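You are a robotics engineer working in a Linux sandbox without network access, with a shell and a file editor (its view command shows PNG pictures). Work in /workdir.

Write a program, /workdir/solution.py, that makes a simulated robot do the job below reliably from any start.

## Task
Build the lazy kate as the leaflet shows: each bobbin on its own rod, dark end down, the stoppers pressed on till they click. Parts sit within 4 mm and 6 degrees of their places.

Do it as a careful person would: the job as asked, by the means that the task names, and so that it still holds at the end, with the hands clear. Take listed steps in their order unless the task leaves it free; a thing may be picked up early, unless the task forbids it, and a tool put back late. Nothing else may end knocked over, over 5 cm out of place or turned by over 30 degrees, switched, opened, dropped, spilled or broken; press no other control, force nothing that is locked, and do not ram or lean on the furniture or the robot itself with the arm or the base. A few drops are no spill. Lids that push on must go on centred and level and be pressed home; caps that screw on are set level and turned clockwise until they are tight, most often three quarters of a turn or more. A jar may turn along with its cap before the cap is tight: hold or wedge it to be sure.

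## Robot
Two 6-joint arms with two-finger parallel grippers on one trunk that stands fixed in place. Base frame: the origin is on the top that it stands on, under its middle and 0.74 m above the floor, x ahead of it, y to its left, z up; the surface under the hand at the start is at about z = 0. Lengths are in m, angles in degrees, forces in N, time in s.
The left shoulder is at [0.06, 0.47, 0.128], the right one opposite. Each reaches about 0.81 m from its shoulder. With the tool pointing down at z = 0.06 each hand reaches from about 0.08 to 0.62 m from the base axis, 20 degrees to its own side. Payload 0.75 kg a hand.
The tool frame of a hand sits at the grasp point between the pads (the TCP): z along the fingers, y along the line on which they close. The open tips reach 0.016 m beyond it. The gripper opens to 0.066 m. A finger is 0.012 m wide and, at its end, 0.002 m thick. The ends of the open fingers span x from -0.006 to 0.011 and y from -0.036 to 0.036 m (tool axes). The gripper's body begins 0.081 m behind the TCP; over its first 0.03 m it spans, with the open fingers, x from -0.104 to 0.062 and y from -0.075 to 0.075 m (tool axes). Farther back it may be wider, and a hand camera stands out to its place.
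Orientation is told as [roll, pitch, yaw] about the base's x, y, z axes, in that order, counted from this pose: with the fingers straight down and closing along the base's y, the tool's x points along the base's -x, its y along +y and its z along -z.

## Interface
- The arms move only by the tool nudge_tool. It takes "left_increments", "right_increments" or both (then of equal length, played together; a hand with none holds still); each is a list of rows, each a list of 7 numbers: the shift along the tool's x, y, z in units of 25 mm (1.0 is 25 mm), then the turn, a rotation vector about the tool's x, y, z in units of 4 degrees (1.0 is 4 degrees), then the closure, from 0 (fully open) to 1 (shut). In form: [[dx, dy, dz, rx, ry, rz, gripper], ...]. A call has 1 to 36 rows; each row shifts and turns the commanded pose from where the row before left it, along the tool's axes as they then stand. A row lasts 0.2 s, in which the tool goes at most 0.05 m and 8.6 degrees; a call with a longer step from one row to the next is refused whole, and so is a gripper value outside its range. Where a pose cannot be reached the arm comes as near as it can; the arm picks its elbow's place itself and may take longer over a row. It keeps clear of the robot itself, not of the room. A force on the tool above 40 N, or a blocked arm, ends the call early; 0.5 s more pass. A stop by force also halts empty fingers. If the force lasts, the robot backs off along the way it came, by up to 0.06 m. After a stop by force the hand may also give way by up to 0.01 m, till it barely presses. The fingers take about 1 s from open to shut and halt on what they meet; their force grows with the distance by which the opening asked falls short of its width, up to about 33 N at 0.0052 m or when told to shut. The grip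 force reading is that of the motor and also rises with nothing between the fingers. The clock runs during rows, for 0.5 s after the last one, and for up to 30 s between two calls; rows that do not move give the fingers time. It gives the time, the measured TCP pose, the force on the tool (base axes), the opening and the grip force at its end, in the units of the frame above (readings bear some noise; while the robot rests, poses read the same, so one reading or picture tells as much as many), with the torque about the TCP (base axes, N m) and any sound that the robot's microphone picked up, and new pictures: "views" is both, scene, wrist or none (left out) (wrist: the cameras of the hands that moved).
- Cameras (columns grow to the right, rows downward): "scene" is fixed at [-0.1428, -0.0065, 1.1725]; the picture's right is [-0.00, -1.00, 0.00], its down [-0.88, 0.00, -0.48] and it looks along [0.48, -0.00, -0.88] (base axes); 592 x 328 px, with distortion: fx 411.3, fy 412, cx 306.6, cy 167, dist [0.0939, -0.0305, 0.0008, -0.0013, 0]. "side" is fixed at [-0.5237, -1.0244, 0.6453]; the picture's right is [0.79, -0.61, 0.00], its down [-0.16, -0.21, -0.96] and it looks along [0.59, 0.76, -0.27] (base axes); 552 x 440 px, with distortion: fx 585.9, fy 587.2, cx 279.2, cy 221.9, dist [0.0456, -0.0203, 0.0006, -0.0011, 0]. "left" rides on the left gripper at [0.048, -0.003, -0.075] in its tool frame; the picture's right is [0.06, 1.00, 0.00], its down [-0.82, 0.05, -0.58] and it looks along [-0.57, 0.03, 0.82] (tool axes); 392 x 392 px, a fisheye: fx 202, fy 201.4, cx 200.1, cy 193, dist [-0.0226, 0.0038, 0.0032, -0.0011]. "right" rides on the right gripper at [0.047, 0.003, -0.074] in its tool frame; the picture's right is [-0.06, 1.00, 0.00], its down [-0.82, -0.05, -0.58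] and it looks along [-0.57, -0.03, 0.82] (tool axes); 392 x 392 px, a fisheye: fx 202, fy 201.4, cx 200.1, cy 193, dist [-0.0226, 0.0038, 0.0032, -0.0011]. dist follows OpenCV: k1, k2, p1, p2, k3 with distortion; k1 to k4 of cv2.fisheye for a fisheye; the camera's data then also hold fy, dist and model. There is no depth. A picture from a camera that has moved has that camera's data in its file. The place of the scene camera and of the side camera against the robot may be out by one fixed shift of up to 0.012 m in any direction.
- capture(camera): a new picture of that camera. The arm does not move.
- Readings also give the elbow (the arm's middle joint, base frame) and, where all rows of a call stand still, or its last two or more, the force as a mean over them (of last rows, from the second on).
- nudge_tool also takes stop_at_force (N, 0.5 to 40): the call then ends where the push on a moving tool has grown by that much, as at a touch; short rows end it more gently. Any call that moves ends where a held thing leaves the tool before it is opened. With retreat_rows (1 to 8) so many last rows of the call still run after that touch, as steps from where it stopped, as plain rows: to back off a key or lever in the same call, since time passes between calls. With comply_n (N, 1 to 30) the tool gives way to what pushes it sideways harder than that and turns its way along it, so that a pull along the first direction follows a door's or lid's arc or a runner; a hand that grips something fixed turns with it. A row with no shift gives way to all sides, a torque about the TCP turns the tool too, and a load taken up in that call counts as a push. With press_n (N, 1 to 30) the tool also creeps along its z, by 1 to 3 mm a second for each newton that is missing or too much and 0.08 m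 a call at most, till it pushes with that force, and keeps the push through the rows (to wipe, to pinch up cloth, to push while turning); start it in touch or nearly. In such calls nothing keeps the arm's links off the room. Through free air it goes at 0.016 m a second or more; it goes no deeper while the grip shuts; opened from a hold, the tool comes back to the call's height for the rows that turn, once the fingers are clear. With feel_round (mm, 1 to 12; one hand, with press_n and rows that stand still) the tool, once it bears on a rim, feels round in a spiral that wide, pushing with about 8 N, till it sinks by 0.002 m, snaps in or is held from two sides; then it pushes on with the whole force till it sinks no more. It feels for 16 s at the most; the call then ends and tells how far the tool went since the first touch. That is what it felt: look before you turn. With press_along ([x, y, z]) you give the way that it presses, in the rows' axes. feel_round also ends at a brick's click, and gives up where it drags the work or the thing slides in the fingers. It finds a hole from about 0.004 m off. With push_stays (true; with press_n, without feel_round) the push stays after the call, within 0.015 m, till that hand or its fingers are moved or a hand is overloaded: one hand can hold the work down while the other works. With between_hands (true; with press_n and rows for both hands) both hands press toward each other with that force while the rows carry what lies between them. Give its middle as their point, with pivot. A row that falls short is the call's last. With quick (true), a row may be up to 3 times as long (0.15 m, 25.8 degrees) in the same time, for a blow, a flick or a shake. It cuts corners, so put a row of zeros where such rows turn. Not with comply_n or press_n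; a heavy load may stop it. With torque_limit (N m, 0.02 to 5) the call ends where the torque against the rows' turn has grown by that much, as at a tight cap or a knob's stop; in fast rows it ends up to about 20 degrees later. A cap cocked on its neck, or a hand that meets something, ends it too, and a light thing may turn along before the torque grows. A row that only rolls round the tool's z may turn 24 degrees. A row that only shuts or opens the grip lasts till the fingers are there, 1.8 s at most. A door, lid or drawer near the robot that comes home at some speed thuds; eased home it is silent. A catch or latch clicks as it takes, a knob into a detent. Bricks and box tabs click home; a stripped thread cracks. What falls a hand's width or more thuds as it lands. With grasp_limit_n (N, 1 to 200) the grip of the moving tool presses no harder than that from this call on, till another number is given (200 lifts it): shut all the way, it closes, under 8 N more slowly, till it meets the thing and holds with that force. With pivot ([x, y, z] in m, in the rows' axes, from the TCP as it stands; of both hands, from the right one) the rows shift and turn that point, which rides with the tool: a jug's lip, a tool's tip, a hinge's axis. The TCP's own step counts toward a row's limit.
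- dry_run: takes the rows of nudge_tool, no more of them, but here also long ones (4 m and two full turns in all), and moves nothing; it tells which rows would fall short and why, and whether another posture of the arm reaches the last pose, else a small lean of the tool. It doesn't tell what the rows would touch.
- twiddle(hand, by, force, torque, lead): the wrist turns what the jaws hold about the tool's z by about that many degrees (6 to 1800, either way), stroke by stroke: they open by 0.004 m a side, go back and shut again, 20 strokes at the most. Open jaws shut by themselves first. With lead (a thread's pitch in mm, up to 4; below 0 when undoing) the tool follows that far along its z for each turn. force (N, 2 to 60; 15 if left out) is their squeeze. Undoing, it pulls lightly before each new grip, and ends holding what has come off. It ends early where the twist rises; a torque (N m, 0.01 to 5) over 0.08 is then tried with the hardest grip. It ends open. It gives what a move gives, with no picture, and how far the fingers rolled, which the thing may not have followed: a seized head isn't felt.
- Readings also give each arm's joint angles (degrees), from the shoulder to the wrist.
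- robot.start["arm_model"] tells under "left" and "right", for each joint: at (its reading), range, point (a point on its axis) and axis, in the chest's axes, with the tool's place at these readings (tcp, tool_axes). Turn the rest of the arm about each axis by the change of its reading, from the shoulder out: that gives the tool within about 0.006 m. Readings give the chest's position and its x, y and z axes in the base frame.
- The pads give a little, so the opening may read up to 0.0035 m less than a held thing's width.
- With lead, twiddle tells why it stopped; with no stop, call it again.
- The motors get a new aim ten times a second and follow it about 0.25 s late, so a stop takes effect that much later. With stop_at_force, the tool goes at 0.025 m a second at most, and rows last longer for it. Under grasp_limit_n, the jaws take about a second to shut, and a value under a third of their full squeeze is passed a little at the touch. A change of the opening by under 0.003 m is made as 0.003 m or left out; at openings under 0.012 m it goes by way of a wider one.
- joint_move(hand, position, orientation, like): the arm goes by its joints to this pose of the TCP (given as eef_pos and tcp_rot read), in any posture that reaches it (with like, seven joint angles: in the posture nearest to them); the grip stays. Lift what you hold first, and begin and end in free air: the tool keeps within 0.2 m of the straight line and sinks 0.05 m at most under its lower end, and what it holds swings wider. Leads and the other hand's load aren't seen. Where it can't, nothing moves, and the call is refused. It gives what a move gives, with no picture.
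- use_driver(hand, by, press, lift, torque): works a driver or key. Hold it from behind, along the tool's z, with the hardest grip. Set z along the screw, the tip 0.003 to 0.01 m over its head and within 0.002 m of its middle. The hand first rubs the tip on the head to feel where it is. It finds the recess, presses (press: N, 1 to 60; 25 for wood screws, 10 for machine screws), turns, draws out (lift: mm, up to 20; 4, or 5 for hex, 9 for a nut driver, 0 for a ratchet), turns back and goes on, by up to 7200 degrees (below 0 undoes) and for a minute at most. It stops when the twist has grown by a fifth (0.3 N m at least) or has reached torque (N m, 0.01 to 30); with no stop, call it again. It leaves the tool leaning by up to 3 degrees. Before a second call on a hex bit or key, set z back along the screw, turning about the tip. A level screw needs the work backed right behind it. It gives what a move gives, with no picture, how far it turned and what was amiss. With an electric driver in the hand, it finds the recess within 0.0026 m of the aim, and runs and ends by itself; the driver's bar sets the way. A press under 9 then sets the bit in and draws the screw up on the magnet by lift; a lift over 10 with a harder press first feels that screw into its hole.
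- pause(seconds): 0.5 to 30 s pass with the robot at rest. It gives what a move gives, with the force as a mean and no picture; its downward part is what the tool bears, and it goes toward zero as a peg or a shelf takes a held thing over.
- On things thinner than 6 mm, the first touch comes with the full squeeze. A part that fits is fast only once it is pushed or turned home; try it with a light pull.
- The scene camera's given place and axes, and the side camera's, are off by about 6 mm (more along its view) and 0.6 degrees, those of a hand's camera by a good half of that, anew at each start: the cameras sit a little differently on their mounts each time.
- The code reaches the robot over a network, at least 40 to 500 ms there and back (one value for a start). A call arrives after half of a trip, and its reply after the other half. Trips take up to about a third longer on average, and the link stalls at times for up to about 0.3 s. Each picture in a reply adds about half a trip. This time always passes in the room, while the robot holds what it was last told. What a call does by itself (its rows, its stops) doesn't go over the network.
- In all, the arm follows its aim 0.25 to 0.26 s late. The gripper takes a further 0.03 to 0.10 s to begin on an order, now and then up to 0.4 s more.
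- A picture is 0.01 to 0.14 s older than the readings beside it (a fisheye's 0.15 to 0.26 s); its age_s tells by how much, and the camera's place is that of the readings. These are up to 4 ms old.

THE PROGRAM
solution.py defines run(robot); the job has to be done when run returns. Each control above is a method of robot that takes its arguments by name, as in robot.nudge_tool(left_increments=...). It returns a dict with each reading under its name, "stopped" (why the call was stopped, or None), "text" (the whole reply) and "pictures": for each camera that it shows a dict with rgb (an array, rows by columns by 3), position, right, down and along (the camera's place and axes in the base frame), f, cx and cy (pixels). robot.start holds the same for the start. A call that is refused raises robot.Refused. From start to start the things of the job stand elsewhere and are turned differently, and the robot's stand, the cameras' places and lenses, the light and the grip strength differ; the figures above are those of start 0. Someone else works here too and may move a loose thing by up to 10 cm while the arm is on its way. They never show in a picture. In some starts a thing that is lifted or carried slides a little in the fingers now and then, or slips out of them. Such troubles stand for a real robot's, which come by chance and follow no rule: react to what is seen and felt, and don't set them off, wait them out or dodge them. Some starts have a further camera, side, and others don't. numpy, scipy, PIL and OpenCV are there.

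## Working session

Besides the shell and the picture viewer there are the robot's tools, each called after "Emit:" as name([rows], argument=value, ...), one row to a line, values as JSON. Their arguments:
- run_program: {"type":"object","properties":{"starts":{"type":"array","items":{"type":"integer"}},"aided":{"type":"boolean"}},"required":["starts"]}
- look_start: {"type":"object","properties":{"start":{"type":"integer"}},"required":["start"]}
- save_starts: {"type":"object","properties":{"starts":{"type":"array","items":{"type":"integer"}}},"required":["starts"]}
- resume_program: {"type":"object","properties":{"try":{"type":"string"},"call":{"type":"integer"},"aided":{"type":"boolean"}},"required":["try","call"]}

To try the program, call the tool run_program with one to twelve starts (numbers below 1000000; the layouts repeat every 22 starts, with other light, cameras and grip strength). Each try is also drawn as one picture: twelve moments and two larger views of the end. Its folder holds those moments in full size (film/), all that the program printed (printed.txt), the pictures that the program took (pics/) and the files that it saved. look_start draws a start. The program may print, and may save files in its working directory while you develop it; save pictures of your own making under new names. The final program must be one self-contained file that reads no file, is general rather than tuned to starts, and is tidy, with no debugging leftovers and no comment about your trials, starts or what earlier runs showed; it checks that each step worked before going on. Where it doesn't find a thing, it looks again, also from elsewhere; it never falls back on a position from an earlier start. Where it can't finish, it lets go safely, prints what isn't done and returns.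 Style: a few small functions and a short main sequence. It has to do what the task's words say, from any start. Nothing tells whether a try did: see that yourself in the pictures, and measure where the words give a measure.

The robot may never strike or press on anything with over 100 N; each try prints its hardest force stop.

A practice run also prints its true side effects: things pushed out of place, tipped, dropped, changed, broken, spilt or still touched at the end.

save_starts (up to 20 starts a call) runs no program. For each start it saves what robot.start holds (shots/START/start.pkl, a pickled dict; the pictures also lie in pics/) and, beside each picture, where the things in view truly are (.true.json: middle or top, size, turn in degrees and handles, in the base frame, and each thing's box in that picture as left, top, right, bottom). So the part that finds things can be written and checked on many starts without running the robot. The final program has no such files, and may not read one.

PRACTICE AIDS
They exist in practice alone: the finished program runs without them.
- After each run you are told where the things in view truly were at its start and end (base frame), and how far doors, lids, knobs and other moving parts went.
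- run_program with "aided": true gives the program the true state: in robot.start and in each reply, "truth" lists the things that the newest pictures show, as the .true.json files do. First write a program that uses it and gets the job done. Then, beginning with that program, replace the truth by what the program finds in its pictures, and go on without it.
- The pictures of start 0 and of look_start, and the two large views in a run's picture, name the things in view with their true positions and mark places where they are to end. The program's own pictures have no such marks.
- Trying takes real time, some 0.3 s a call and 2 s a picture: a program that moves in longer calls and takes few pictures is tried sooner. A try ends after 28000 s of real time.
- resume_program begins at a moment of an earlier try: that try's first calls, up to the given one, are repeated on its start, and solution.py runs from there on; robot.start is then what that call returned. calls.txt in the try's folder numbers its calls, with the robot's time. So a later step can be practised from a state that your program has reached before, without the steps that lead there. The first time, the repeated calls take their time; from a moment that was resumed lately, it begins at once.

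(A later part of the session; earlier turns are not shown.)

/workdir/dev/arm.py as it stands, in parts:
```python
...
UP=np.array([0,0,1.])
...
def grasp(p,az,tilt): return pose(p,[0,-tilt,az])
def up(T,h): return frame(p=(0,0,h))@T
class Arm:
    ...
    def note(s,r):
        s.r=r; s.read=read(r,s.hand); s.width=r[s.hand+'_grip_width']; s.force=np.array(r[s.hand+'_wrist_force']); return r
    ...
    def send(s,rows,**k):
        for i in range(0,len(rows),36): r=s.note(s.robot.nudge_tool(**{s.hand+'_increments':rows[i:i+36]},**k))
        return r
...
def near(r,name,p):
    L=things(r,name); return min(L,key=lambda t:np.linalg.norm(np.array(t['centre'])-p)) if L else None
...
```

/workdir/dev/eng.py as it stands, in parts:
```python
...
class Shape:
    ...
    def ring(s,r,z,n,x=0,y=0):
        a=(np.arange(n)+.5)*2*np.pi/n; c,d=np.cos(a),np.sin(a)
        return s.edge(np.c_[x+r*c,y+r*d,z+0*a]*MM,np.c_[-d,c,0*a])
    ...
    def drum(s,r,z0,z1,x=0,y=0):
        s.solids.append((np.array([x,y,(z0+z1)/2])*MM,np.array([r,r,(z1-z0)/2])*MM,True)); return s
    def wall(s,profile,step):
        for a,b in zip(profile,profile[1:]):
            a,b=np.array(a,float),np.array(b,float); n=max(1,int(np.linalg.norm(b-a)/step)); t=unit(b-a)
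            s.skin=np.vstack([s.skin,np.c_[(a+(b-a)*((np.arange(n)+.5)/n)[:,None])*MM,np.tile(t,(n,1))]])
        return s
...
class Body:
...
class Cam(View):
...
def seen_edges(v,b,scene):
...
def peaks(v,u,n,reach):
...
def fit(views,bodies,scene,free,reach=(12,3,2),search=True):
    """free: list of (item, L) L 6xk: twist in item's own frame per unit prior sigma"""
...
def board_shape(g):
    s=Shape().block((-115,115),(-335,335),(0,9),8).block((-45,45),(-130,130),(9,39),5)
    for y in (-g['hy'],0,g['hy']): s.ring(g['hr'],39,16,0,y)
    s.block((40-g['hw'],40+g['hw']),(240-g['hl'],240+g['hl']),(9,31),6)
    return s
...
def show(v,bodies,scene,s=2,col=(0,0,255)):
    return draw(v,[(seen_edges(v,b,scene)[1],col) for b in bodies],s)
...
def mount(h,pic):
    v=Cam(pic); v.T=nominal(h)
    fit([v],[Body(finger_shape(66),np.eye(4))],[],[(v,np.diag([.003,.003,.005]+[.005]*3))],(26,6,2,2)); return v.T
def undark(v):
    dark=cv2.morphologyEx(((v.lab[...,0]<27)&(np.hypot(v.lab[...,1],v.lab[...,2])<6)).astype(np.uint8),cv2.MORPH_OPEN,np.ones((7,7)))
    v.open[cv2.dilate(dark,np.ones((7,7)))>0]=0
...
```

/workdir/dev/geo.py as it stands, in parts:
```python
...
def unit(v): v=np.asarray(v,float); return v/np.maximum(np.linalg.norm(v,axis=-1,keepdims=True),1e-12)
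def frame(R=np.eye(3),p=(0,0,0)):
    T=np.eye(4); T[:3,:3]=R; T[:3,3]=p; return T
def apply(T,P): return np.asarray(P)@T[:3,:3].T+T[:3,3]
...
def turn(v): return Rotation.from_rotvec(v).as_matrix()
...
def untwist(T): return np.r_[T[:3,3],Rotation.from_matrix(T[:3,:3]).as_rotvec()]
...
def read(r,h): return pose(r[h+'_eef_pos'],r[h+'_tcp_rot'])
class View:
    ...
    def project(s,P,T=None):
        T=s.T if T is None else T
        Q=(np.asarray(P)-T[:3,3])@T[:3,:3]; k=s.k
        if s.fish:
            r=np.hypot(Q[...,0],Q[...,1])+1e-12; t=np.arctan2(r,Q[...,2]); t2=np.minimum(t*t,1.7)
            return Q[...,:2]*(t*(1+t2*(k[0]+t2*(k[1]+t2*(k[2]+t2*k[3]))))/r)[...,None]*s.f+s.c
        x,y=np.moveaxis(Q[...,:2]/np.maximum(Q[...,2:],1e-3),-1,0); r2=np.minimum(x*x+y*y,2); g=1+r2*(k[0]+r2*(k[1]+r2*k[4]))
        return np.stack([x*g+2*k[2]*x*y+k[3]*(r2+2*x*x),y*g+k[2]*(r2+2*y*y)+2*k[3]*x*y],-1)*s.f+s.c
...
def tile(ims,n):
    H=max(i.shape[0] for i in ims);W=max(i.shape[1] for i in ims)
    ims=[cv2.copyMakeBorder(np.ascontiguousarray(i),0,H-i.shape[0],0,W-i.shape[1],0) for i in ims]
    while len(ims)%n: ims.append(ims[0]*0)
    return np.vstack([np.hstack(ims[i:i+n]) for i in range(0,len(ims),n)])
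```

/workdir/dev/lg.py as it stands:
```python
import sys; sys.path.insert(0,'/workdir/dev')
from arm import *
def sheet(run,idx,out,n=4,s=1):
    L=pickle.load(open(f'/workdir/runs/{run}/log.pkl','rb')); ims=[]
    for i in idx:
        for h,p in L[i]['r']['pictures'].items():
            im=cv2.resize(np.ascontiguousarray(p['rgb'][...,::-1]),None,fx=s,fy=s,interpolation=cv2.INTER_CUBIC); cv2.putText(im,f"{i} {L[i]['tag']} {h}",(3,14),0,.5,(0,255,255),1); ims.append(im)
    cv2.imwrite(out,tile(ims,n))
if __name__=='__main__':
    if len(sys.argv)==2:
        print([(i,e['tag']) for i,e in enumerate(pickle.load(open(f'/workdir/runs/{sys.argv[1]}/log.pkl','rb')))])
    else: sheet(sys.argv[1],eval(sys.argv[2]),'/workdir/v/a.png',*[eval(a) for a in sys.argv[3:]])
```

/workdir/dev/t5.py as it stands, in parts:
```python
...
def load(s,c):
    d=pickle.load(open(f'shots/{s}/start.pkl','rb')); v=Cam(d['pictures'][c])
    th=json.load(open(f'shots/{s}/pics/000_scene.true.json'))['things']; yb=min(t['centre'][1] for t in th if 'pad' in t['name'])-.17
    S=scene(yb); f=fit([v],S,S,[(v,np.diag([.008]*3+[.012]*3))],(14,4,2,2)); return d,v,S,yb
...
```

View /workdir/v/a.png

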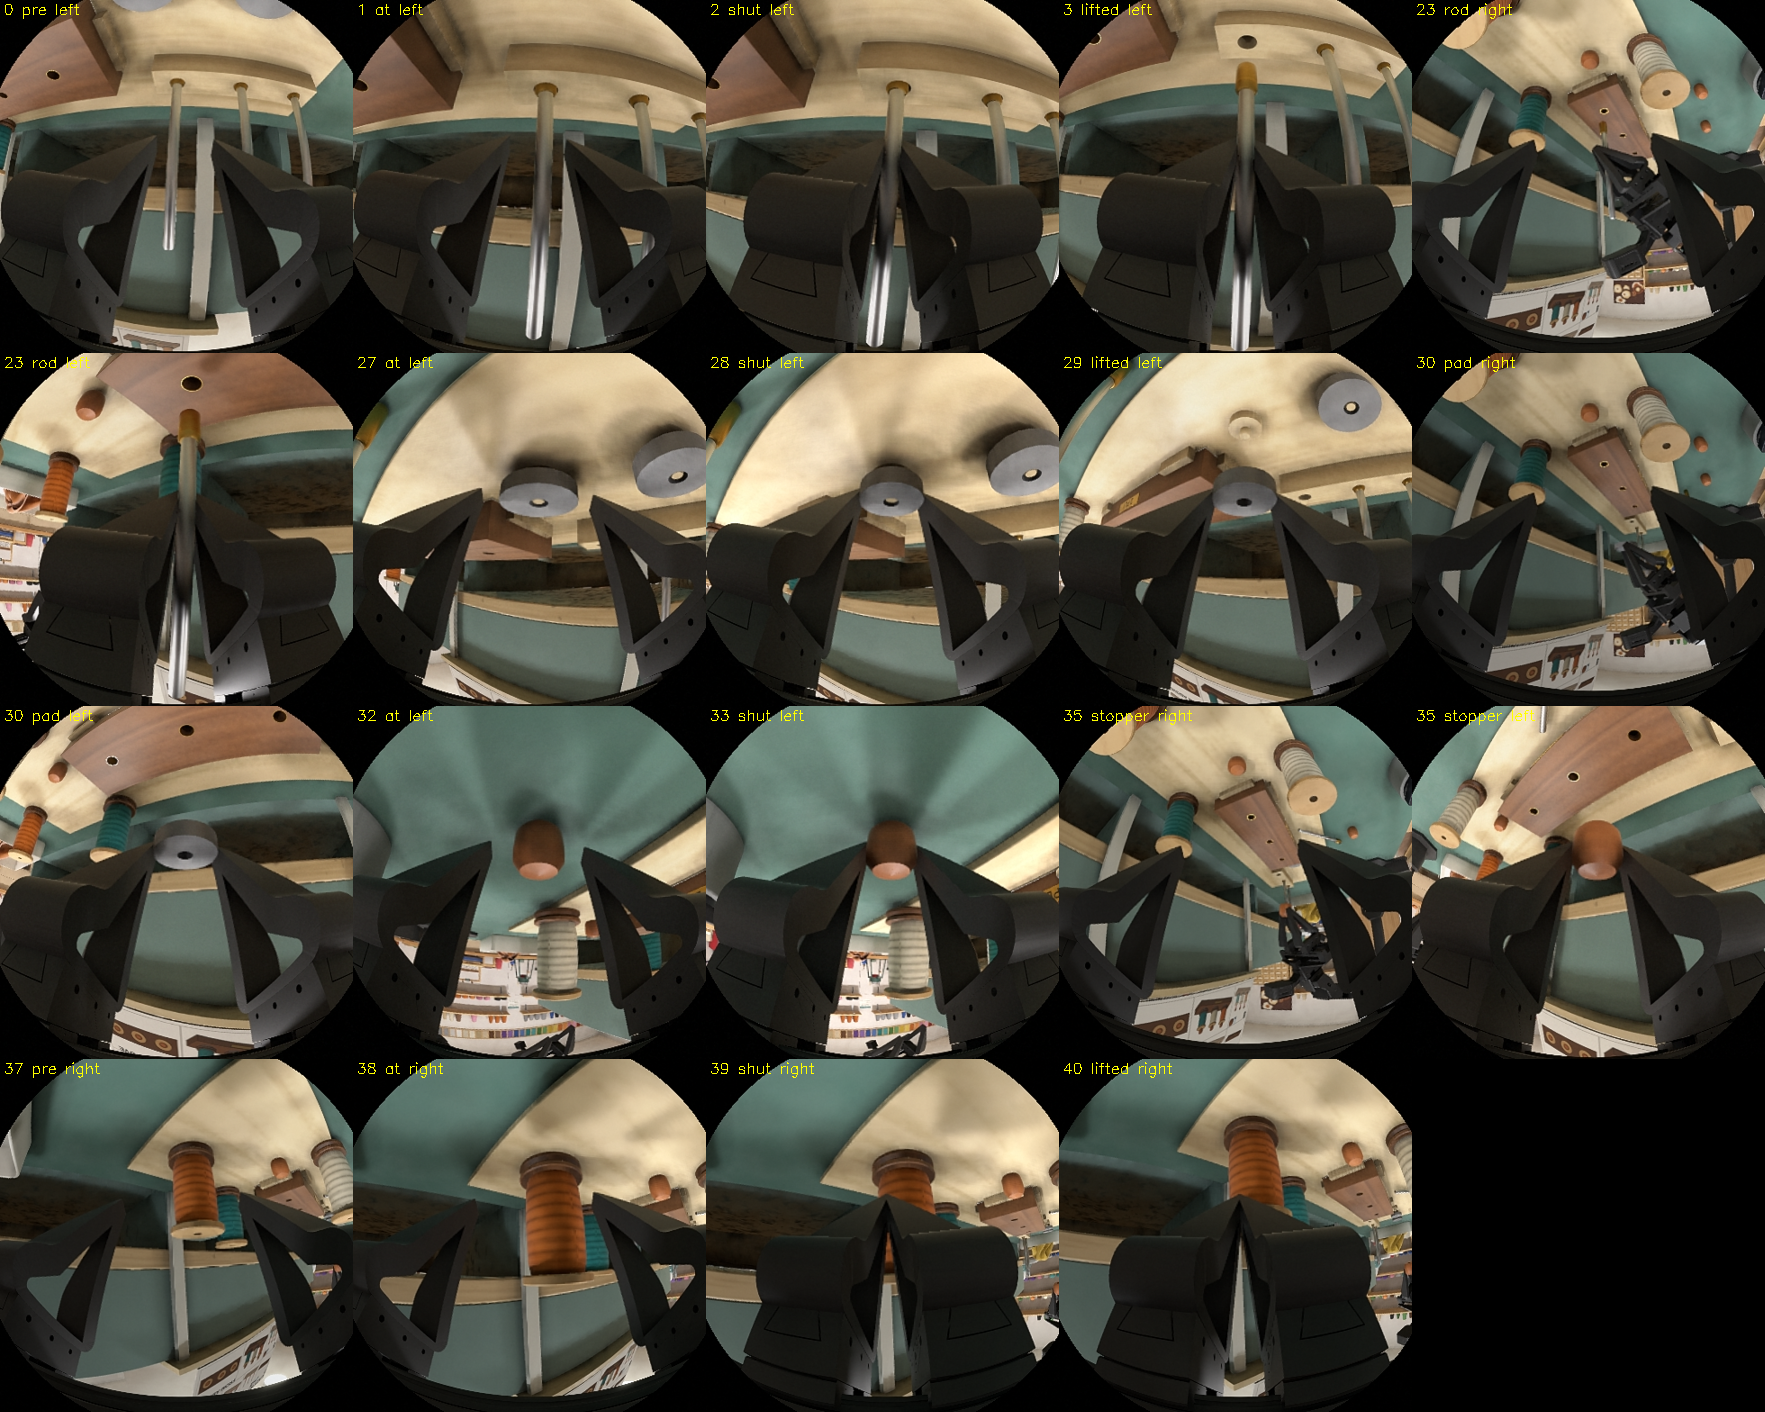

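```bash
cd /workdir; python3 - <<'EOF'
import pickle,numpy as np
L=pickle.load(open('runs/010_start1/log.pkl','rb'))
for i,e in enumerate(L):
    t=e['r']['truth']
    print(i,e['tag'],e['r']['time'],[x['centre'][:2] for x in t if 'bobbin' in x['name'] and x['centre'][1]<-.15],[(x['centre'],x['yaw']) for x in t if 'board' in x['name']],[x['centre'][:2] for x in t if 'rod' in x['name'] and x['centre'][1]>.35])
print([x for x in L[30]['r']['truth'] if 'pad' in x['name'] or 'base' in x['name'] or 'board' in x['name']])
EOF
```

```text
0 pre 11.9 [[0.336, -0.258]] [([0.325, 0.07, 0.016], -90.0)] [[0.365, 0.365]]
1 at 17.8 [[0.336, -0.258]] [([0.325, 0.07, 0.016], -90.0)] [[0.365, 0.365]]
2 shut 20.0 [[0.336, -0.258]] [([0.325, 0.07, 0.016], -90.0)] [[0.365, 0.365]]
3 lifted 22.6 [[0.336, -0.258]] [([0.324, 0.07, 0.016], -90.0)] [[0.362, 0.366]]
4 rod 30.4 [[0.336, -0.258]] [([0.324, 0.07, 0.016], -90.0)] [[0.362, 0.366]]
5 rod 33.1 [[0.336, -0.258]] [([0.324, 0.07, 0.016], -90.0)] [[0.362, 0.366]]
6 rod 35.9 [[0.336, -0.258]] [([0.324, 0.07, 0.016], -90.0)] [[0.362, 0.366]]
7 rod 38.6 [[0.336, -0.258]] [([0.324, 0.07, 0.016], -90.0)] [[0.362, 0.366]]
8 rod 41.3 [[0.336, -0.258]] [([0.324, 0.07, 0.016], -90.0)] [[0.362, 0.366]]
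9 rod 44.1 [[0.336, -0.258]] [([0.324, 0.07, 0.016], -90.0)] [[0.362, 0.366]]
10 rod 46.8 [[0.336, -0.258]] [([0.324, 0.07, 0.016], -90.0)] [[0.362, 0.366]]
11 rod 49.5 [[0.336, -0.258]] [([0.324, 0.07, 0.016], -90.0)] [[0.362, 0.366]]
12 rod 52.1 [[0.336, -0.258]] [([0.324, 0.07, 0.016], -90.0)] [[0.362, 0.366]]
13 rod 54.8 [[0.336, -0.258]] [([0.324, 0.07, 0.016], -90.0)] [[0.362, 0.366]]
14 rod 57.5 [[0.336, -0.258]] [([0.324, 0.07, 0.016], -90.0)] [[0.362, 0.366]]
15 rod 60.1 [[0.336, -0.258]] [([0.324, 0.07, 0.016], -90.0)] [[0.362, 0.366]]
16 rod 62.6 [[0.336, -0.258]] [([0.324, 0.07, 0.016], -90.0)] [[0.362, 0.366]]
17 rod 65.1 [[0.336, -0.258]] [([0.324, 0.07, 0.016], -90.0)] [[0.362, 0.366]]
18 rod 67.8 [[0.336, -0.258]] [([0.324, 0.07, 0.016], -90.0)] [[0.362, 0.366]]
19 rod 70.2 [[0.336, -0.258]] [([0.324, 0.07, 0.016], -90.0)] [[0.362, 0.366]]
20 rod 72.3 [[0.336, -0.258]] [([0.324, 0.07, 0.016], -90.0)] [[0.362, 0.366]]
21 rod 74.1 [[0.336, -0.258]] [([0.324, 0.07, 0.016], -90.0)] [[0.362, 0.366]]
22 rod 76.0 [[0.336, -0.258]] [([0.324, 0.07, 0.016], -90.0)] [[0.362, 0.366]]
23 rod 77.9 [[0.336, -0.258]] [([0.324, 0.07, 0.016], -90.0)] [[0.362, 0.366]]
24 rodair 81.4 [[0.336, -0.258]] [([0.324, 0.07, 0.016], -90.0), ([0.195, 0.07, -0.287], -90.0)] [[0.362, 0.366]]
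25 rodfallen 87.0 [[0.336, -0.258]] [([0.324, 0.07, 0.016], -90.0)] [[0.362, 0.366]]
26 pre 91.2 [[0.336, -0.258]] [([0.324, 0.07, 0.016], -90.0), ([0.195, 0.07, -0.287], -90.0)] [[0.362, 0.366]]
27 at 97.3 [[0.336, -0.258]] [([0.324, 0.07, 0.016], -90.0), ([0.195, 0.07, -0.287], -90.0)] [[0.362, 0.366]]
28 shut 100.0 [[0.336, -0.258]] [([0.324, 0.07, 0.016], -90.0), ([0.195, 0.07, -0.287], -90.0)] [[0.362, 0.366]]
29 lifted 102.6 [[0.336, -0.257]] [([0.324, 0.07, 0.016], -90.0), ([0.195, 0.07, -0.287], -90.0)] [[0.362, 0.366]]
30 pad 106.0 [[0.336, -0.257]] [([0.324, 0.07, 0.016], -90.0)] [[0.362, 0.366]]
31 pre 116.0 [[0.336, -0.257]] [([0.324, 0.07, 0.016], -90.0), ([0.195, 0.07, -0.287], -90.0)] [[0.362, 0.366]]
32 at 121.8 [[0.336, -0.257]] [([0.324, 0.07, 0.016], -90.0), ([0.195, 0.07, -0.287], -90.0)] [[0.362, 0.366]]
33 shut 124.0 [[0.336, -0.257]] [([0.324, 0.07, 0.016], -90.0), ([0.195, 0.07, -0.287], -90.0)] [[0.362, 0.366]]
34 lifted 126.8 [[0.336, -0.257]] [([0.324, 0.07, 0.016], -90.0), ([0.195, 0.07, -0.287], -90.0)] [[0.362, 0.366]]
35 stopper 130.6 [[0.336, -0.257]] [([0.324, 0.07, 0.016], -90.0)] [[0.362, 0.366]]
36 stopper 133.5 [[0.336, -0.257]] [([0.324, 0.07, 0.016], -90.0)] [[0.362, 0.366]]
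37 pre 140.9 [[0.371, -0.209]] [([0.324, 0.07, 0.016], -90.0)] [[0.362, 0.366]]
38 at 147.2 [[0.371, -0.209]] [([0.324, 0.07, 0.016], -90.0)] [[0.362, 0.366]]
39 shut 149.8 [[0.371, -0.209]] [([0.324, 0.07, 0.016], -90.0)] [[0.362, 0.366]]
40 lifted 152.6 [[0.371, -0.209]] [([0.324, 0.07, 0.016], -90.0)] [[0.362, 0.366]]
41 bobbin 157.0 [[0.371, -0.209]] [([0.324, 0.07, 0.016], -90.0)] [[0.362, 0.366]]
42 bobbin 159.0 [[0.371, -0.209]] [([0.324, 0.07, 0.016], -90.0)] [[0.362, 0.366]]
[{'name': 'felt brake pad', 'centre': [0.329, 0.07, 0.159], 'size': [0.04, 0.04, 0.008], 'yaw': -81.0, 'tilt': 1, 'foot_top_z': [0.154, 0.164]}, {'name': 'felt brake pad', 'centre': [0.273, 0.308, 0.021], 'size': [0.04, 0.04, 0.008], 'yaw': -90.0, 'tilt': 0, 'foot_top_z': [0.017, 0.025]}, {'name': 'felt brake pad', 'centre': [0.272, 0.376, 0.021], 'size': [0.04, 0.04, 0.008], 'yaw': -90.0, 'tilt': 0, 'foot_top_z': [0.017, 0.025]}, {'name': 'lazy kate base', 'centre': [0.324, 0.07, 0.024], 'size': [0.26, 0.09, 0.03], 'yaw': -90.0, 'tilt': 0, 'foot_top_z': [0.009, 0.039]}, {'name': 'lazy kate board', 'centre': [0.324, 0.07, 0.016], 'size': [0.67, 0.23, 0.031], 'yaw': -90.0, 'tilt': 0, 'foot_top_z': [0.0, 0.031]}]
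```

```bash
cd /workdir; python3 - <<'EOF'
import sys; sys.path.insert(0,'dev')
from arm import *
L=pickle.load(open('runs/010_start1/log.pkl','rb'))
def crop(i,h,x0,y0,x1,y1,s): 
    im=L[i]['r']['pictures'][h]['rgb'][y0:y1,x0:x1,::-1]; return cv2.resize((255*(im/255.)**.75).astype(np.uint8),None,fx=s,fy=s,interpolation=cv2.INTER_CUBIC)
cv2.imwrite('v/a.png',tile([crop(38,'right',175,90,275,260,5),crop(37,'right',170,80,270,220,5),crop(32,'left',165,110,250,205,6),crop(29,'left',160,50,250,190,5),crop(3,'left',175,25,240,125,7),crop(32,'left',185,210,270,340,5),crop(27,'left',155,115,260,190,5),crop(3,'left',180,310,240,392,7)],4))
EOF
```

```text
(no output)
```

View /workdir/v/a.png

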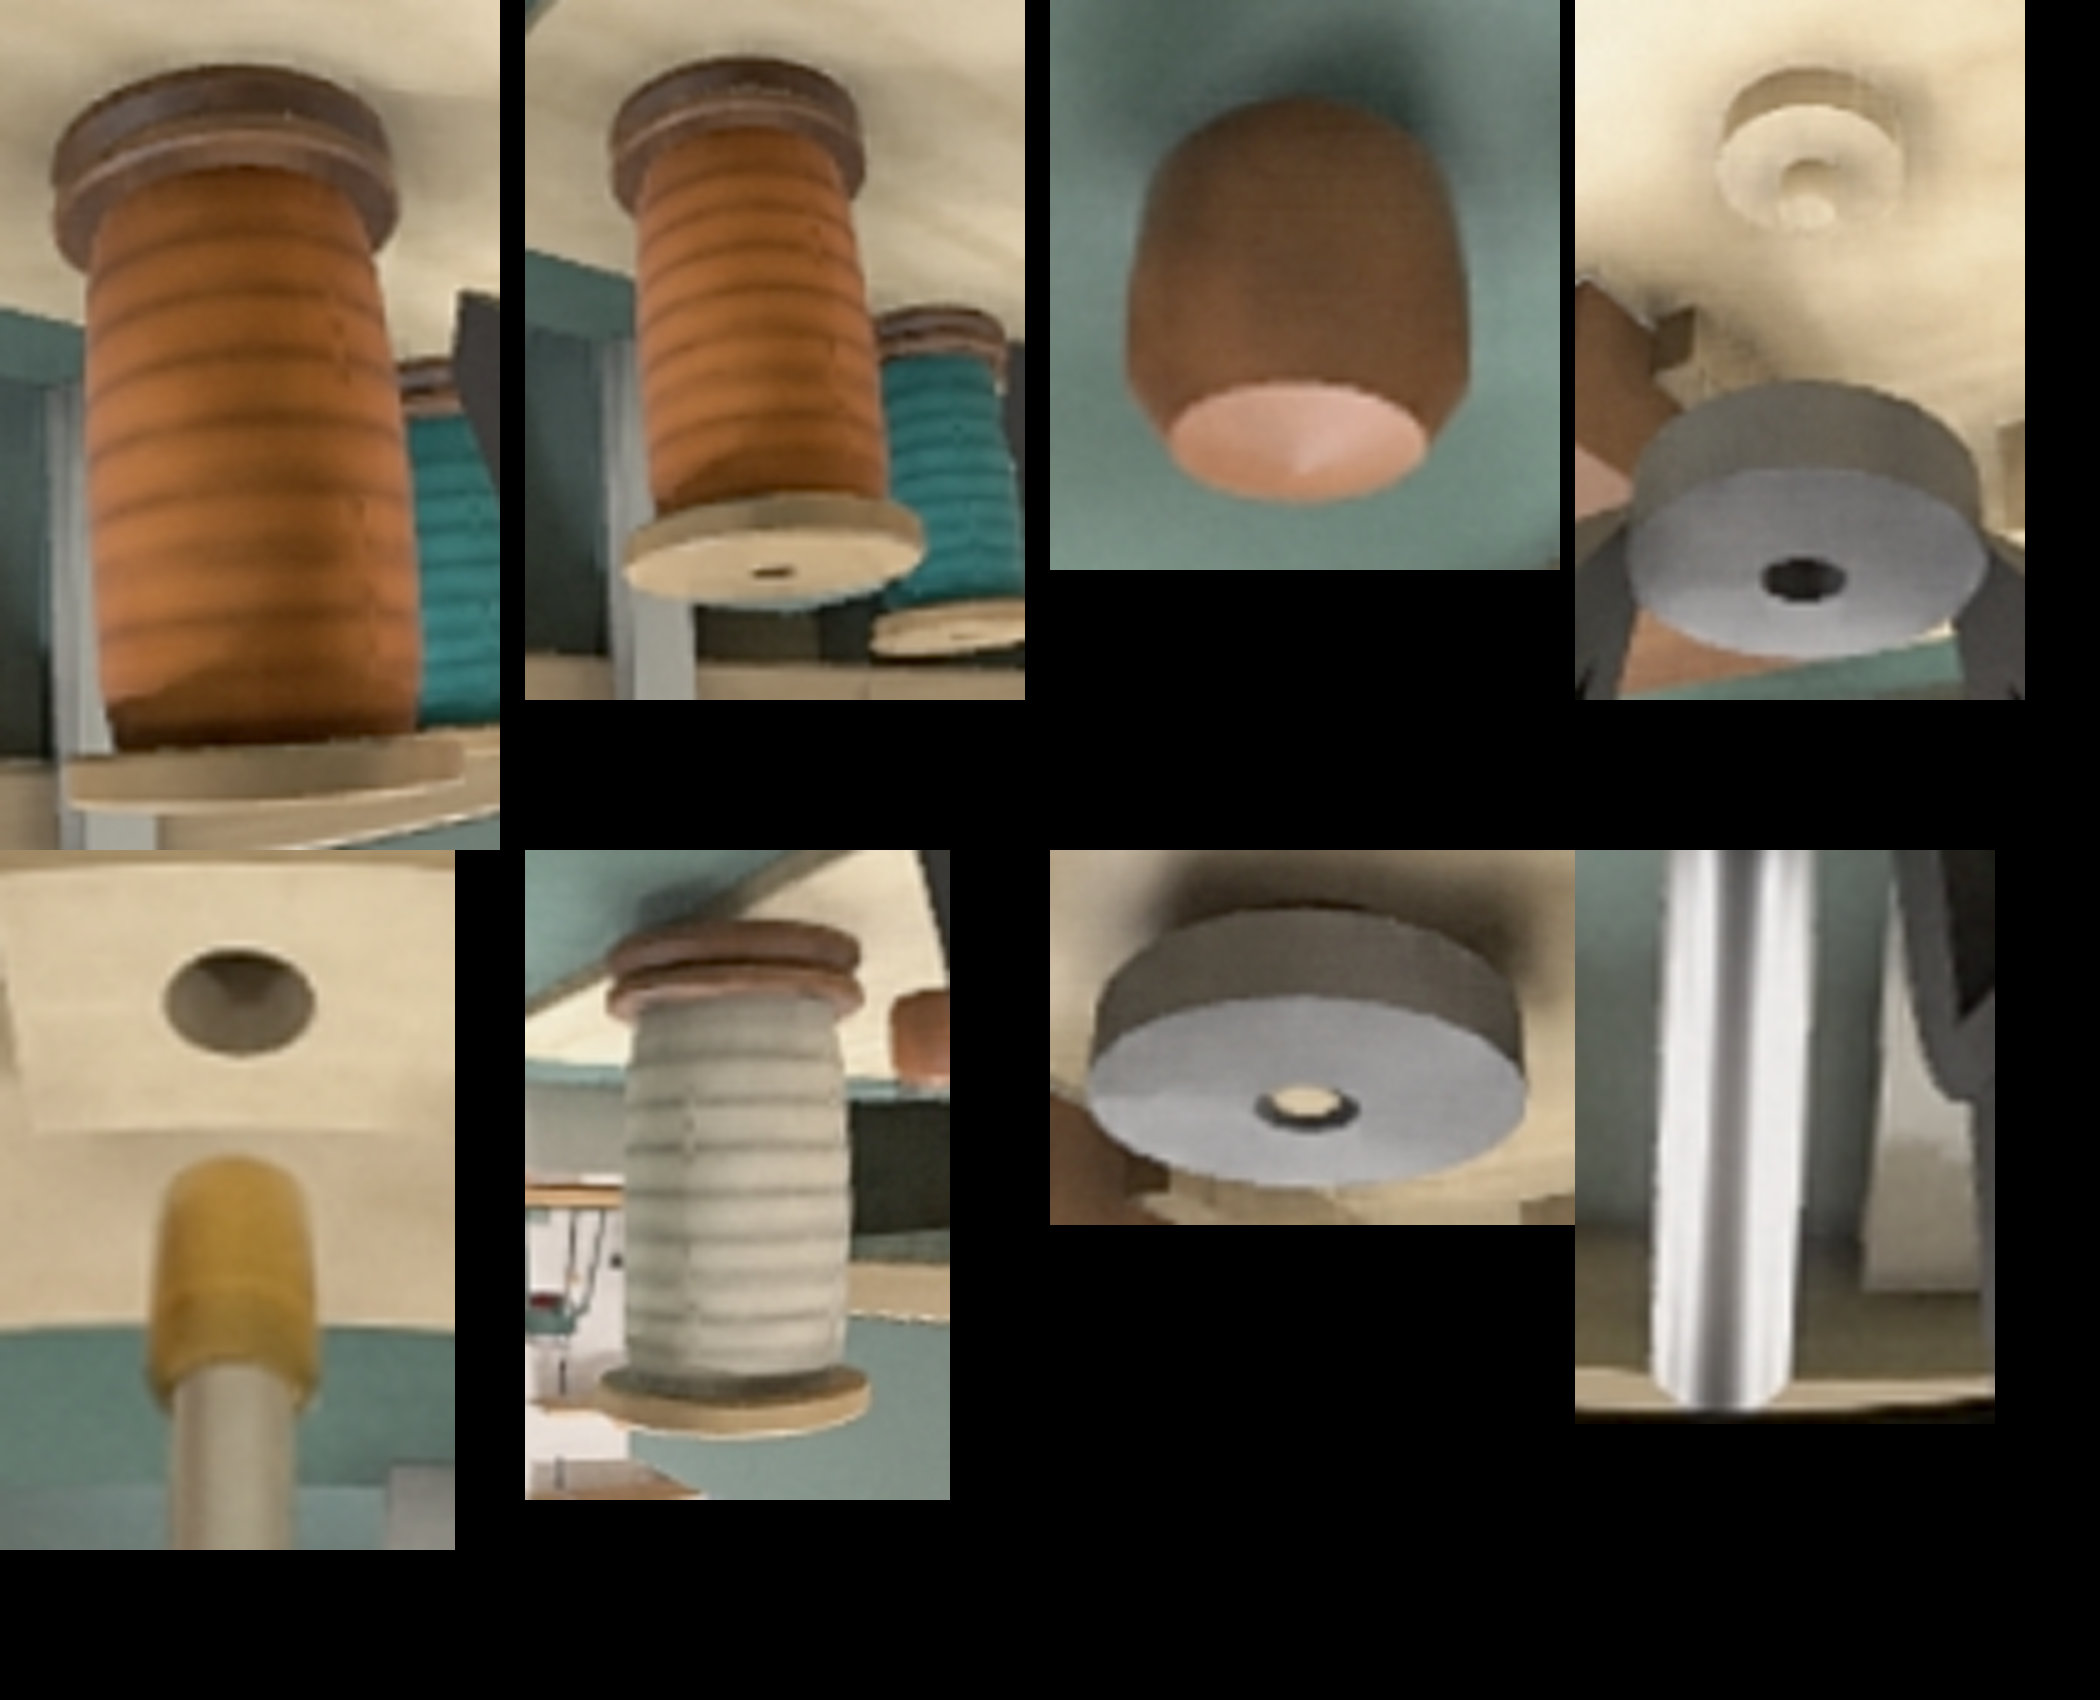

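```bash
cd /workdir; cat > dev/cal.py <<'EOF'
from lg import *
import glob,json
np.set_printoptions(precision=2,suppress=True,linewidth=200)
G={'bobbin':dict(rings=[(28,0),(28,6),(28,10),(28,14),(28,95),(28,100),(5,100)],wall=[(21,14),(23,30),(24,55),(23,80),(21,95)],dr=[(28,0,6),(28,10,14),(21,14,95),(23,30,80),(28,95,100)]),
   'stopper':dict(rings=[(9.5,0),(9.5,25)],wall=[(9.5,0),(12.5,5),(13,12),(12.7,19),(9.5,25)],dr=[(9,0,25),(12.4,5,19)]),
   'pad':dict(rings=[(20,0),(20,8),(5,8)],wall=[(20,0),(20,8)],dr=[(20,0,8)]),
   'rod':dict(rings=[(5.5,0),(6,20),(3,150)],wall=[(4,22),(4,148)],wall2=[(6,1),(6,20)],dr=[(6,0,20),(4,20,148)]),
   'base':dict(rings=[(6.3,39)],wall=[],dr=[])}
H={'bobbin':.05,'stopper':.013,'pad':.004,'rod':.075}
def make(g):
    s=Shape()
    for r,z in g['rings']: s.ring(r,z,int(np.clip(r*2.5,16,50)))
    s.wall(g['wall'],3)
    if 'wall2' in g: s.wall(g['wall2'],2)
    for d in g['dr']: s.drum(*d)
    return s
def views():
    L=pickle.load(open('/workdir/runs/010_start1/log.pkl','rb'))
    for e in L:
        if e['tag']=='rod' and len(V)%4: V.append(0); continue
        V.append(0)
        for h in e['true']:
            v=Cam(e['r']['pictures'][h]); v.T=e['true'][h]@e['mount'][h]; undark(v); yield v,e['r']['truth'],.07,(-.001,0,.55) if len(V)>3 else (0,0,0)
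    for run in ('007_start0','007_start14'):
        L=pickle.load(open(f'/workdir/runs/{run}/log.pkl','rb')); M={h:mount(h,L[0][1]['pictures'][h]) for h in ('left','right')}
        for _,r,h,C in L[1::2]:
            if r['pictures']:
                v=Cam(r['pictures'][h]); v.T=read(r,h)@M[h]; undark(v); yield v,r['truth'],L[0][2],(0,0,0)
V=[]; D=list(views()); print(len(D))
for it in range(4):
    SH={k:make(G[k]) for k in H}; acc={k:[] for k in G}
    for v,truth,yb,(dx,dy,a) in D:
        B=Body(board_shape(dict(hy=85,hr=G['base']['rings'][0][0],hw=17,hl=73)),frame(turn([0,0,np.radians(a)]),(.325+dx,yb+dy,0))); B.kind='base'; S=[B]
        for t in truth:
            k=[k for k in H if k in t['name']]
            if k and t['tilt']<3: b=Body(SH[k[0]],frame(p=np.array(t['centre'])-(0,0,H[k[0]]))); b.kind=k[0]; S.append(b)
        f=fit([v],S,S,[(v,np.diag([.007]*3+[.04]*3)*(1 if it==0 else .3))],(30,6,2,2) if it==0 else (4,2),search=it==0)
        if f['n']<300 or f['match']<.45: continue
        for b in S:
            if np.linalg.norm(b.T[:3,3]-v.T[:3,3])>.33: continue
            if b.kind!='base' and len(seen_edges(v,b,S)[0])>25: fit([v],[b],S,[(b,np.eye(6)[:,:3]*.0003)],(2,2),search=False)
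            P,u,n=seen_edges(v,b,S)
            if len(P)<5: continue
            at,st=peaks(v,u,n,3); p=st*np.exp(-.5*(at/1.3)**2); res=(p*at).sum(1)/(p.sum(1)+1e-9); w=p.sum(1)/(p.sum(1)+.15)
            Q=P.copy()
            if b.kind=='base': Q[:,1]=(Q[:,1]+.0425)%.085-.0425
            rad=unit(Q*[1,1,0])
            J=[((v.project(apply(b.T,P+d*1e-3))-u)*n).sum(1) for d in (rad,UP)]
            acc[b.kind].append(np.c_[np.hypot(Q[:,0],Q[:,1])*1e3,Q[:,2]*1e3,J[0],J[1],res,w])
    for k,g in G.items():
        A=np.vstack(acc[k]); used=np.zeros(len(A),bool); out=[]
        for i,(r,z) in enumerate(g['rings']):
            m=(np.abs(A[:,0]-r)<1e-3)&(np.abs(A[:,1]-z)<1e-3); used|=m; a=A[m]; W=a[:,5:]**.5
            d=np.linalg.solve((a[:,2:4]*W).T@(a[:,2:4]*W)+np.eye(2)*3,(a[:,2:4]*W).T@(a[:,4]*W[:,0])); g['rings'][i]=(round(r+d[0],2),round(z+d[1],2)); out.append((m.sum(),round(a[:,5].mean(),2) if m.any() else 0))
        if it==3: print(k,g['rings'],out)
        if it==3 and k!='base':
            A=A[~used]
            print('   wall',[(round(z,1),round(float(A[m,0].mean()+(A[m,2]*A[m,4]*A[m,5]).sum()/((A[m,2]**2*A[m,5]).sum()+1)),1),round(float(A[m,5].mean()),1)) for z in np.unique(A[:,1].round(2))[::(3 if k in('rod','bobbin') else 1)] for m in [np.abs(A[:,1]-z)<.02]])
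EOF
cd dev; time python3 cal.py | sed 's/np.float64//g; s/np.int64//g'
```

```text
88
bobbin [((27.65), (1.73)), ((27.79), (2.04)), ((28.32), (11.64)), ((27.99), (13.32)), ((27.23), (94.28)), ((27.87), (100.12)), ((4.22), (100.71))] [((1063), (0.84)), ((1161), (0.84)), ((1418), (0.75)), ((1620), (0.74)), ((859), (0.76)), ((2048), (0.77)), ((619), (0.78))]
   wall [((15.6), 21.2, 0.8), ((25.2), 22.7, 0.8), ((34.7), 23.0, 0.8), ((44.1), 23.3, 0.8), ((53.4), 23.4, 0.8), ((62.8), 23.3, 0.8), ((72.2), 23.0, 0.8), ((81.5), 22.7, 0.6), ((90.5), 21.6, 0.5)]
stopper [((10.73), (1.66)), ((9.46), (25.01))] [((734), (0.84)), ((2373), (0.81))]
   wall [((2.5), 11.1, 0.8), ((6.8), 12.2, 0.9), ((10.2), 12.4, 0.9), ((13.8), 12.5, 0.9), ((17.2), 12.4, 0.9), ((20.5), 11.7, 0.9), ((23.5), 10.0, 0.9)]
pad [((19.79), (-0.21)), ((19.94), (7.93)), ((4.25), (8.07))] [((1080), (0.79)), ((2167), (0.83)), ((698), (0.8))]
   wall [((2.0), 19.9, 0.8), ((6.0), 20.0, 0.8)]
rod [((5.12), (0.29)), ((6.33), (18.8)), ((2.46), (151.09))] [((0), 0), ((559), (0.74)), ((324), (0.52))]
   wall [((2.1), 5.5, 0.5), ((8.4), 5.6, 0.8), ((14.7), 5.7, 0.8), ((23.5), 4.2, 0.6), ((32.5), 3.9, 0.7), ((41.5), 3.8, 0.7), ((50.5), 3.8, 0.7), ((59.5), 3.9, 0.7), ((68.5), 3.8, 0.7), ((77.5), 3.9, 0.8), ((86.5), 3.8, 0.8), ((95.5), 3.9, 0.8), ((104.5), 3.9, 0.8), ((113.5), 3.7, 0.8), ((122.5), 3.9, 0.8), ((131.5), 4.0, 0.8), ((140.5), 3.9, 0.8)]
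base [((5.72), (39.07))] [((0), 0)]
real	0m52.556s
user	0m58.992s
sys	0m0.775s
```

```bash
cd /workdir; cat > dev/parts.py <<'EOF'
from arm import *
ROD=Shape().ring(4.8,0,14).ring(5.9,19.5,16).ring(2.6,150,8).wall([(5.7,2),(5.7,19)],2).wall([(3.9,22),(3.9,148)],4).drum(5.7,1,19.5).drum(4,20,149)
PAD=Shape().ring(20,0,40).ring(20,8,40).ring(4.6,8,12).wall([(20,0),(20,8)],3).drum(20,0,8)
BOB=Shape().ring(27.8,0.5,50).ring(28,13,50).ring(27.6,94.5,50).ring(28,100,50).ring(4.5,100,12).wall([(21,15),(22.7,25),(23.4,54),(22.8,80),(21.3,93)],3).drum(28,0,13).drum(21,13,95).drum(22.8,25,80).drum(28,94.5,100)
STO=Shape().ring(10,.3,24).ring(9.5,25,24).wall([(10,0),(12.2,6),(12.6,13),(12.3,19),(9.5,25)],2).drum(9.5,0,25).drum(12.2,5.5,19.5)
BOARD=board_shape(dict(hy=85,hr=5.9,hw=17,hl=73))
EOF
cat > dev/t8.py <<'EOF'
from parts import *
np.set_printoptions(precision=2,suppress=True,linewidth=200)
L=pickle.load(open('/workdir/runs/010_start1/log.pkl','rb'))
B=Body(BOARD,frame(turn([0,0,np.radians(.55)]),(.324,.07,0)))
prev=None; ims=[]
for e in L[4:24]:
    V=[]
    for h in ('left','right'):
        v=Cam(e['r']['pictures'][h]); v.T=e['true'][h]@e['mount'][h]; undark(v); V.append(v)
        fit([v],[B],[B],[(v,np.diag([.004]*3+[.02]*3))],(16,4,2))
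    t=near(e['r'],'rod',np.array([.32,0,.1]))
    rod=Body(ROD,frame(p=np.array(t['centre'])-(0,0,.075)))
    fit(V,[rod],[B,rod],[(rod,np.diag([.003]*3+[.03]*3)[:,:5])],(12,3))
    f=fit(V,[rod,B],[B,rod],[(rod,np.diag([.003]*3+[.03]*3)[:,:5])]+[(v,np.diag([.002]*3+[.01]*3)) for v in V],(3,2),search=False)
    H=V[0].T@inv(e['mount']['left']); inh=inv(H)@rod.T; R=read(e['r'],'left')
    foot=rod.T[:3,3]*1e3; rfoot=apply(R,[.0445,0,.0400])*1e3
    if prev is not None: print('asked',e['d']*1e3,'read',rfoot-prev[1],'true',foot-prev[0],'| in hand',inh[:3,3]*1e3,np.degrees(inh[:3,2]),'ctr err',apply(rod.T,[0,0,.075])*1e3-np.array(t['centre'])*1e3,np.sqrt(np.diag(f['cov']))[:3]*3)
    prev=foot,rfoot
cv2.imwrite('/workdir/v/a.png',tile([show(v,[rod,B],[B,rod],2) for v in V],2))
EOF
cd dev; python3 t8.py
```

```text
asked [ 0.16 -0.8   0.54] read [-2.33 -2.76  0.39] true [-3.19 -2.15 -0.06] | in hand [48.31  0.23 38.21] [-41.03  -0.26 -39.99] ctr err [ 2.43 -1.67  1.8 ] [0.37 0.29 0.46]
asked [ 1.96  1.42 -1.06] read [ 1.53  1.67 -2.01] true [ 1.41  1.98 -1.9 ] | in hand [48.32  0.22 38.26] [-40.88  -0.27 -40.14] ctr err [ 1.56 -1.43  1.9 ] [0.36 0.29 0.46]
asked [-1.9  -0.93  0.06] read [ 0.73  1.72 -0.6 ] true [ 0.81  1.37 -0.44] | in hand [48.3   0.22 38.33] [-40.63  -0.3  -40.39] ctr err [ 2.07 -1.76  1.45] [0.36 0.29 0.44]
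asked [-3.49 -0.33 -1.87] read [-6.66 -2.77 -1.  ] true [-7.03 -2.39 -1.08] | in hand [48.17  0.26 37.8 ] [-39.78  -0.34 -41.23] ctr err [-0.24 -0.29  1.33] [0.33 0.28 0.4 ]
asked [-1.1  -0.82 -0.47] read [ 1.8   0.66 -0.9 ] true [ 1.98  0.69 -0.93] | in hand [48.2   0.23 38.05] [-39.75  -0.34 -41.27] ctr err [ 0.55 -0.83  1.39] [0.34 0.28 0.4 ]
asked [ 0.62  1.56 -0.19] read [-1.89  0.46  0.11] true [-1.85  0.31  0.16] | in hand [48.2   0.25 37.95] [-39.83  -0.35 -41.18] ctr err [-0.07 -0.59  1.56] [0.34 0.28 0.4 ]
asked [ 2.05 -1.    0.53] read [ 1.61 -1.42 -0.01] true [ 1.65 -1.26 -0.22] | in hand [48.19  0.29 38.03] [-39.64  -0.36 -41.37] ctr err [ 0.14 -0.37  1.32] [0.33 0.28 0.39]
asked [ 0.  0. -0.] read [ 0.11 -0.86  0.61] true [ 0.13 -1.16  0.58] | in hand [48.23  0.31 38.19] [-39.61  -0.4  -41.4 ] ctr err [0.25 0.16 1.91] [0.33 0.28 0.39]
asked [-1.38 -0.69  0.33] read [-1.51 -0.35 -0.51] true [-1.69 -0.14 -0.28] | in hand [48.3   0.33 37.75] [-39.8   -0.43 -41.22] ctr err [-0.23 -0.1   1.63] [0.33 0.27 0.39]
asked [-1.51 -0.31 -0.24] read [ 0.69  2.45 -1.48] true [ 0.84  2.41 -1.72] | in hand [48.35  0.23 38.  ] [-39.75  -0.34 -41.26] ctr err [0.   0.14 1.93] [0.32 0.27 0.39]
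asked [0.81 0.32 0.53] read [-0.08 -1.59  1.28] true [-0.35 -1.34  1.54] | in hand [48.35  0.3  37.7 ] [-39.82  -0.4  -41.19] ctr err [ 0.14 -0.27  1.45] [0.33 0.27 0.39]
asked [-0.98 -0.19  1.18] read [-1.81 -0.54 -1.19] true [-1.69 -0.68 -1.3 ] | in hand [48.32  0.36 38.07] [-39.75  -0.47 -41.26] ctr err [-0.12 -0.87  1.17] [0.33 0.28 0.4 ]
asked [ 2.24 -1.89  2.27] read [ 3.47 -2.03  4.88] true [ 3.   -1.65  5.38] | in hand [48.61  0.3  37.58] [-41.44  -0.32 -39.56] ctr err [ 2.39 -1.71  1.59] [0.36 0.28 0.45]
asked [2.02 1.17 0.4 ] read [ 0.93  0.99 -0.4 ] true [ 1.48  0.74 -0.95] | in hand [48.6   0.32 37.94] [-41.21  -0.35 -39.8 ] ctr err [ 2.35 -1.91  1.64] [0.36 0.29 0.48]
asked [-0.47  2.19  2.94] read [-0.62  3.43 -3.36] true [-0.27  3.32 -3.29] | in hand [48.37  0.24 38.02] [-39.83  -0.36 -41.19] ctr err [ 0.06 -0.07  1.32] [0.33 0.28 0.39]
asked [ 0.  0. -3.] read [ 0.23 -0.21 -0.72] true [-0.43 -0.07 -0.79] | in hand [48.62  0.28 37.96] [-41.62  -0.31 -39.38] ctr err [ 2.46 -1.65  1.56] [0.35 0.28 0.44]
asked [ 0.  0. -3.] read [-0.29 -0.22 -0.3 ] true [ 0.21 -0.45 -0.25] | in hand [48.39  0.24 38.06] [-39.79  -0.37 -41.23] ctr err [-0.13  0.01  1.27] [0.32 0.27 0.37]
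asked [ 0.  0. -3.] read [ 0.57  0.08 -0.61] true [ 0.08 -0.02 -0.84] | in hand [48.45  0.25 38.01] [-39.81  -0.38 -41.21] ctr err [-0.21  0.12  1.42] [0.33 0.28 0.39]
asked [ 0.  0. -3.] read [-0.64  0.24 -2.2 ] true [-0.34  0.46 -2.19] | in hand [48.39  0.27 37.98] [-39.67  -0.36 -41.34] ctr err [ 0.38 -0.18  1.22] [0.33 0.28 0.39]
```

View /workdir/v/a.png

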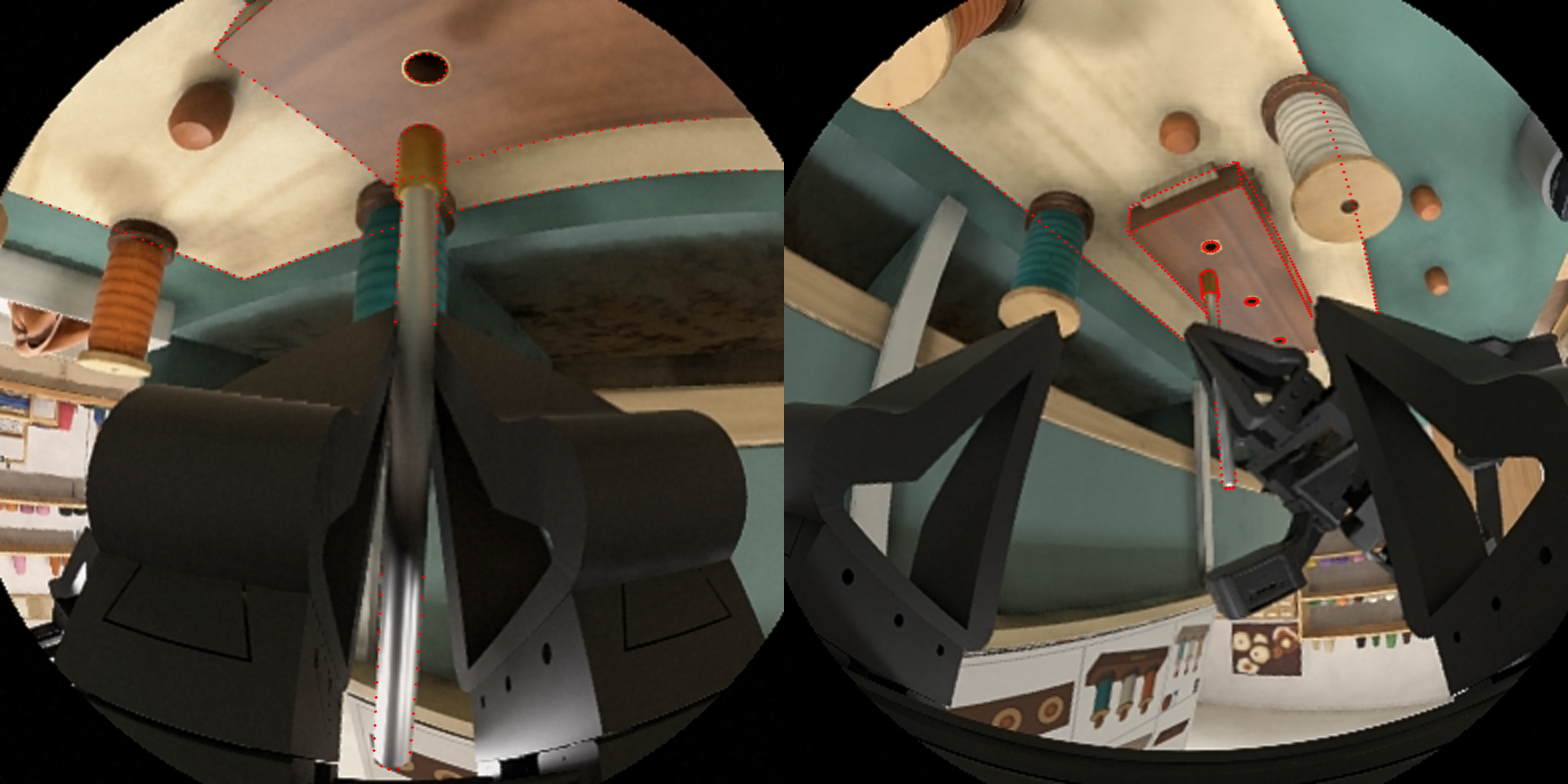

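```bash
cd /workdir; cat > solution.py <<'EOF'
import sys; sys.path.insert(0,'/workdir/dev')
from arm import *
def run(robot):
    L=Arm(robot,'left'); G=grasp([.3,.05,.22],-35,45); D=[]
    r=robot.joint_move(hand='left',position=[.3,.05,.22],orientation=[0,-45,-35]); L.note(r); C=G.copy()
    def move(tag,path):
        nonlocal C
        rows=[]
        for T in path:
            x=untwist(inv(C)@T); rows.append([*map(float,x[:3]/.025),*map(float,np.degrees(x[3:])/4),0.]); C=T
        r=L.send(rows); D.append((tag,C.copy(),L.read.copy(),r['left_joint angles'],L.force,r['time']))
    move('init',[C])
    for ax in (2,0,1):
        for sg,n in ((-1,14),(1,22),(-1,8)):
            for i in range(n): move(f'step{ax}',[frame(p=np.eye(3)[ax]*sg*.0015)@C])
    for sp in (20,10,5,3,2,1):
        for rep in range(2):
            move('up',[up(G,.015),up(G,.03)])
            n=max(2,int(30/sp)); move(f'ramp{sp}',[up(G,.03*(1-(i+1)/n)) for i in range(n)]); move('wait',[G]*10)
    pickle.dump(D,open('log.pkl','wb'))
EOF
```

```text
(no output)
```

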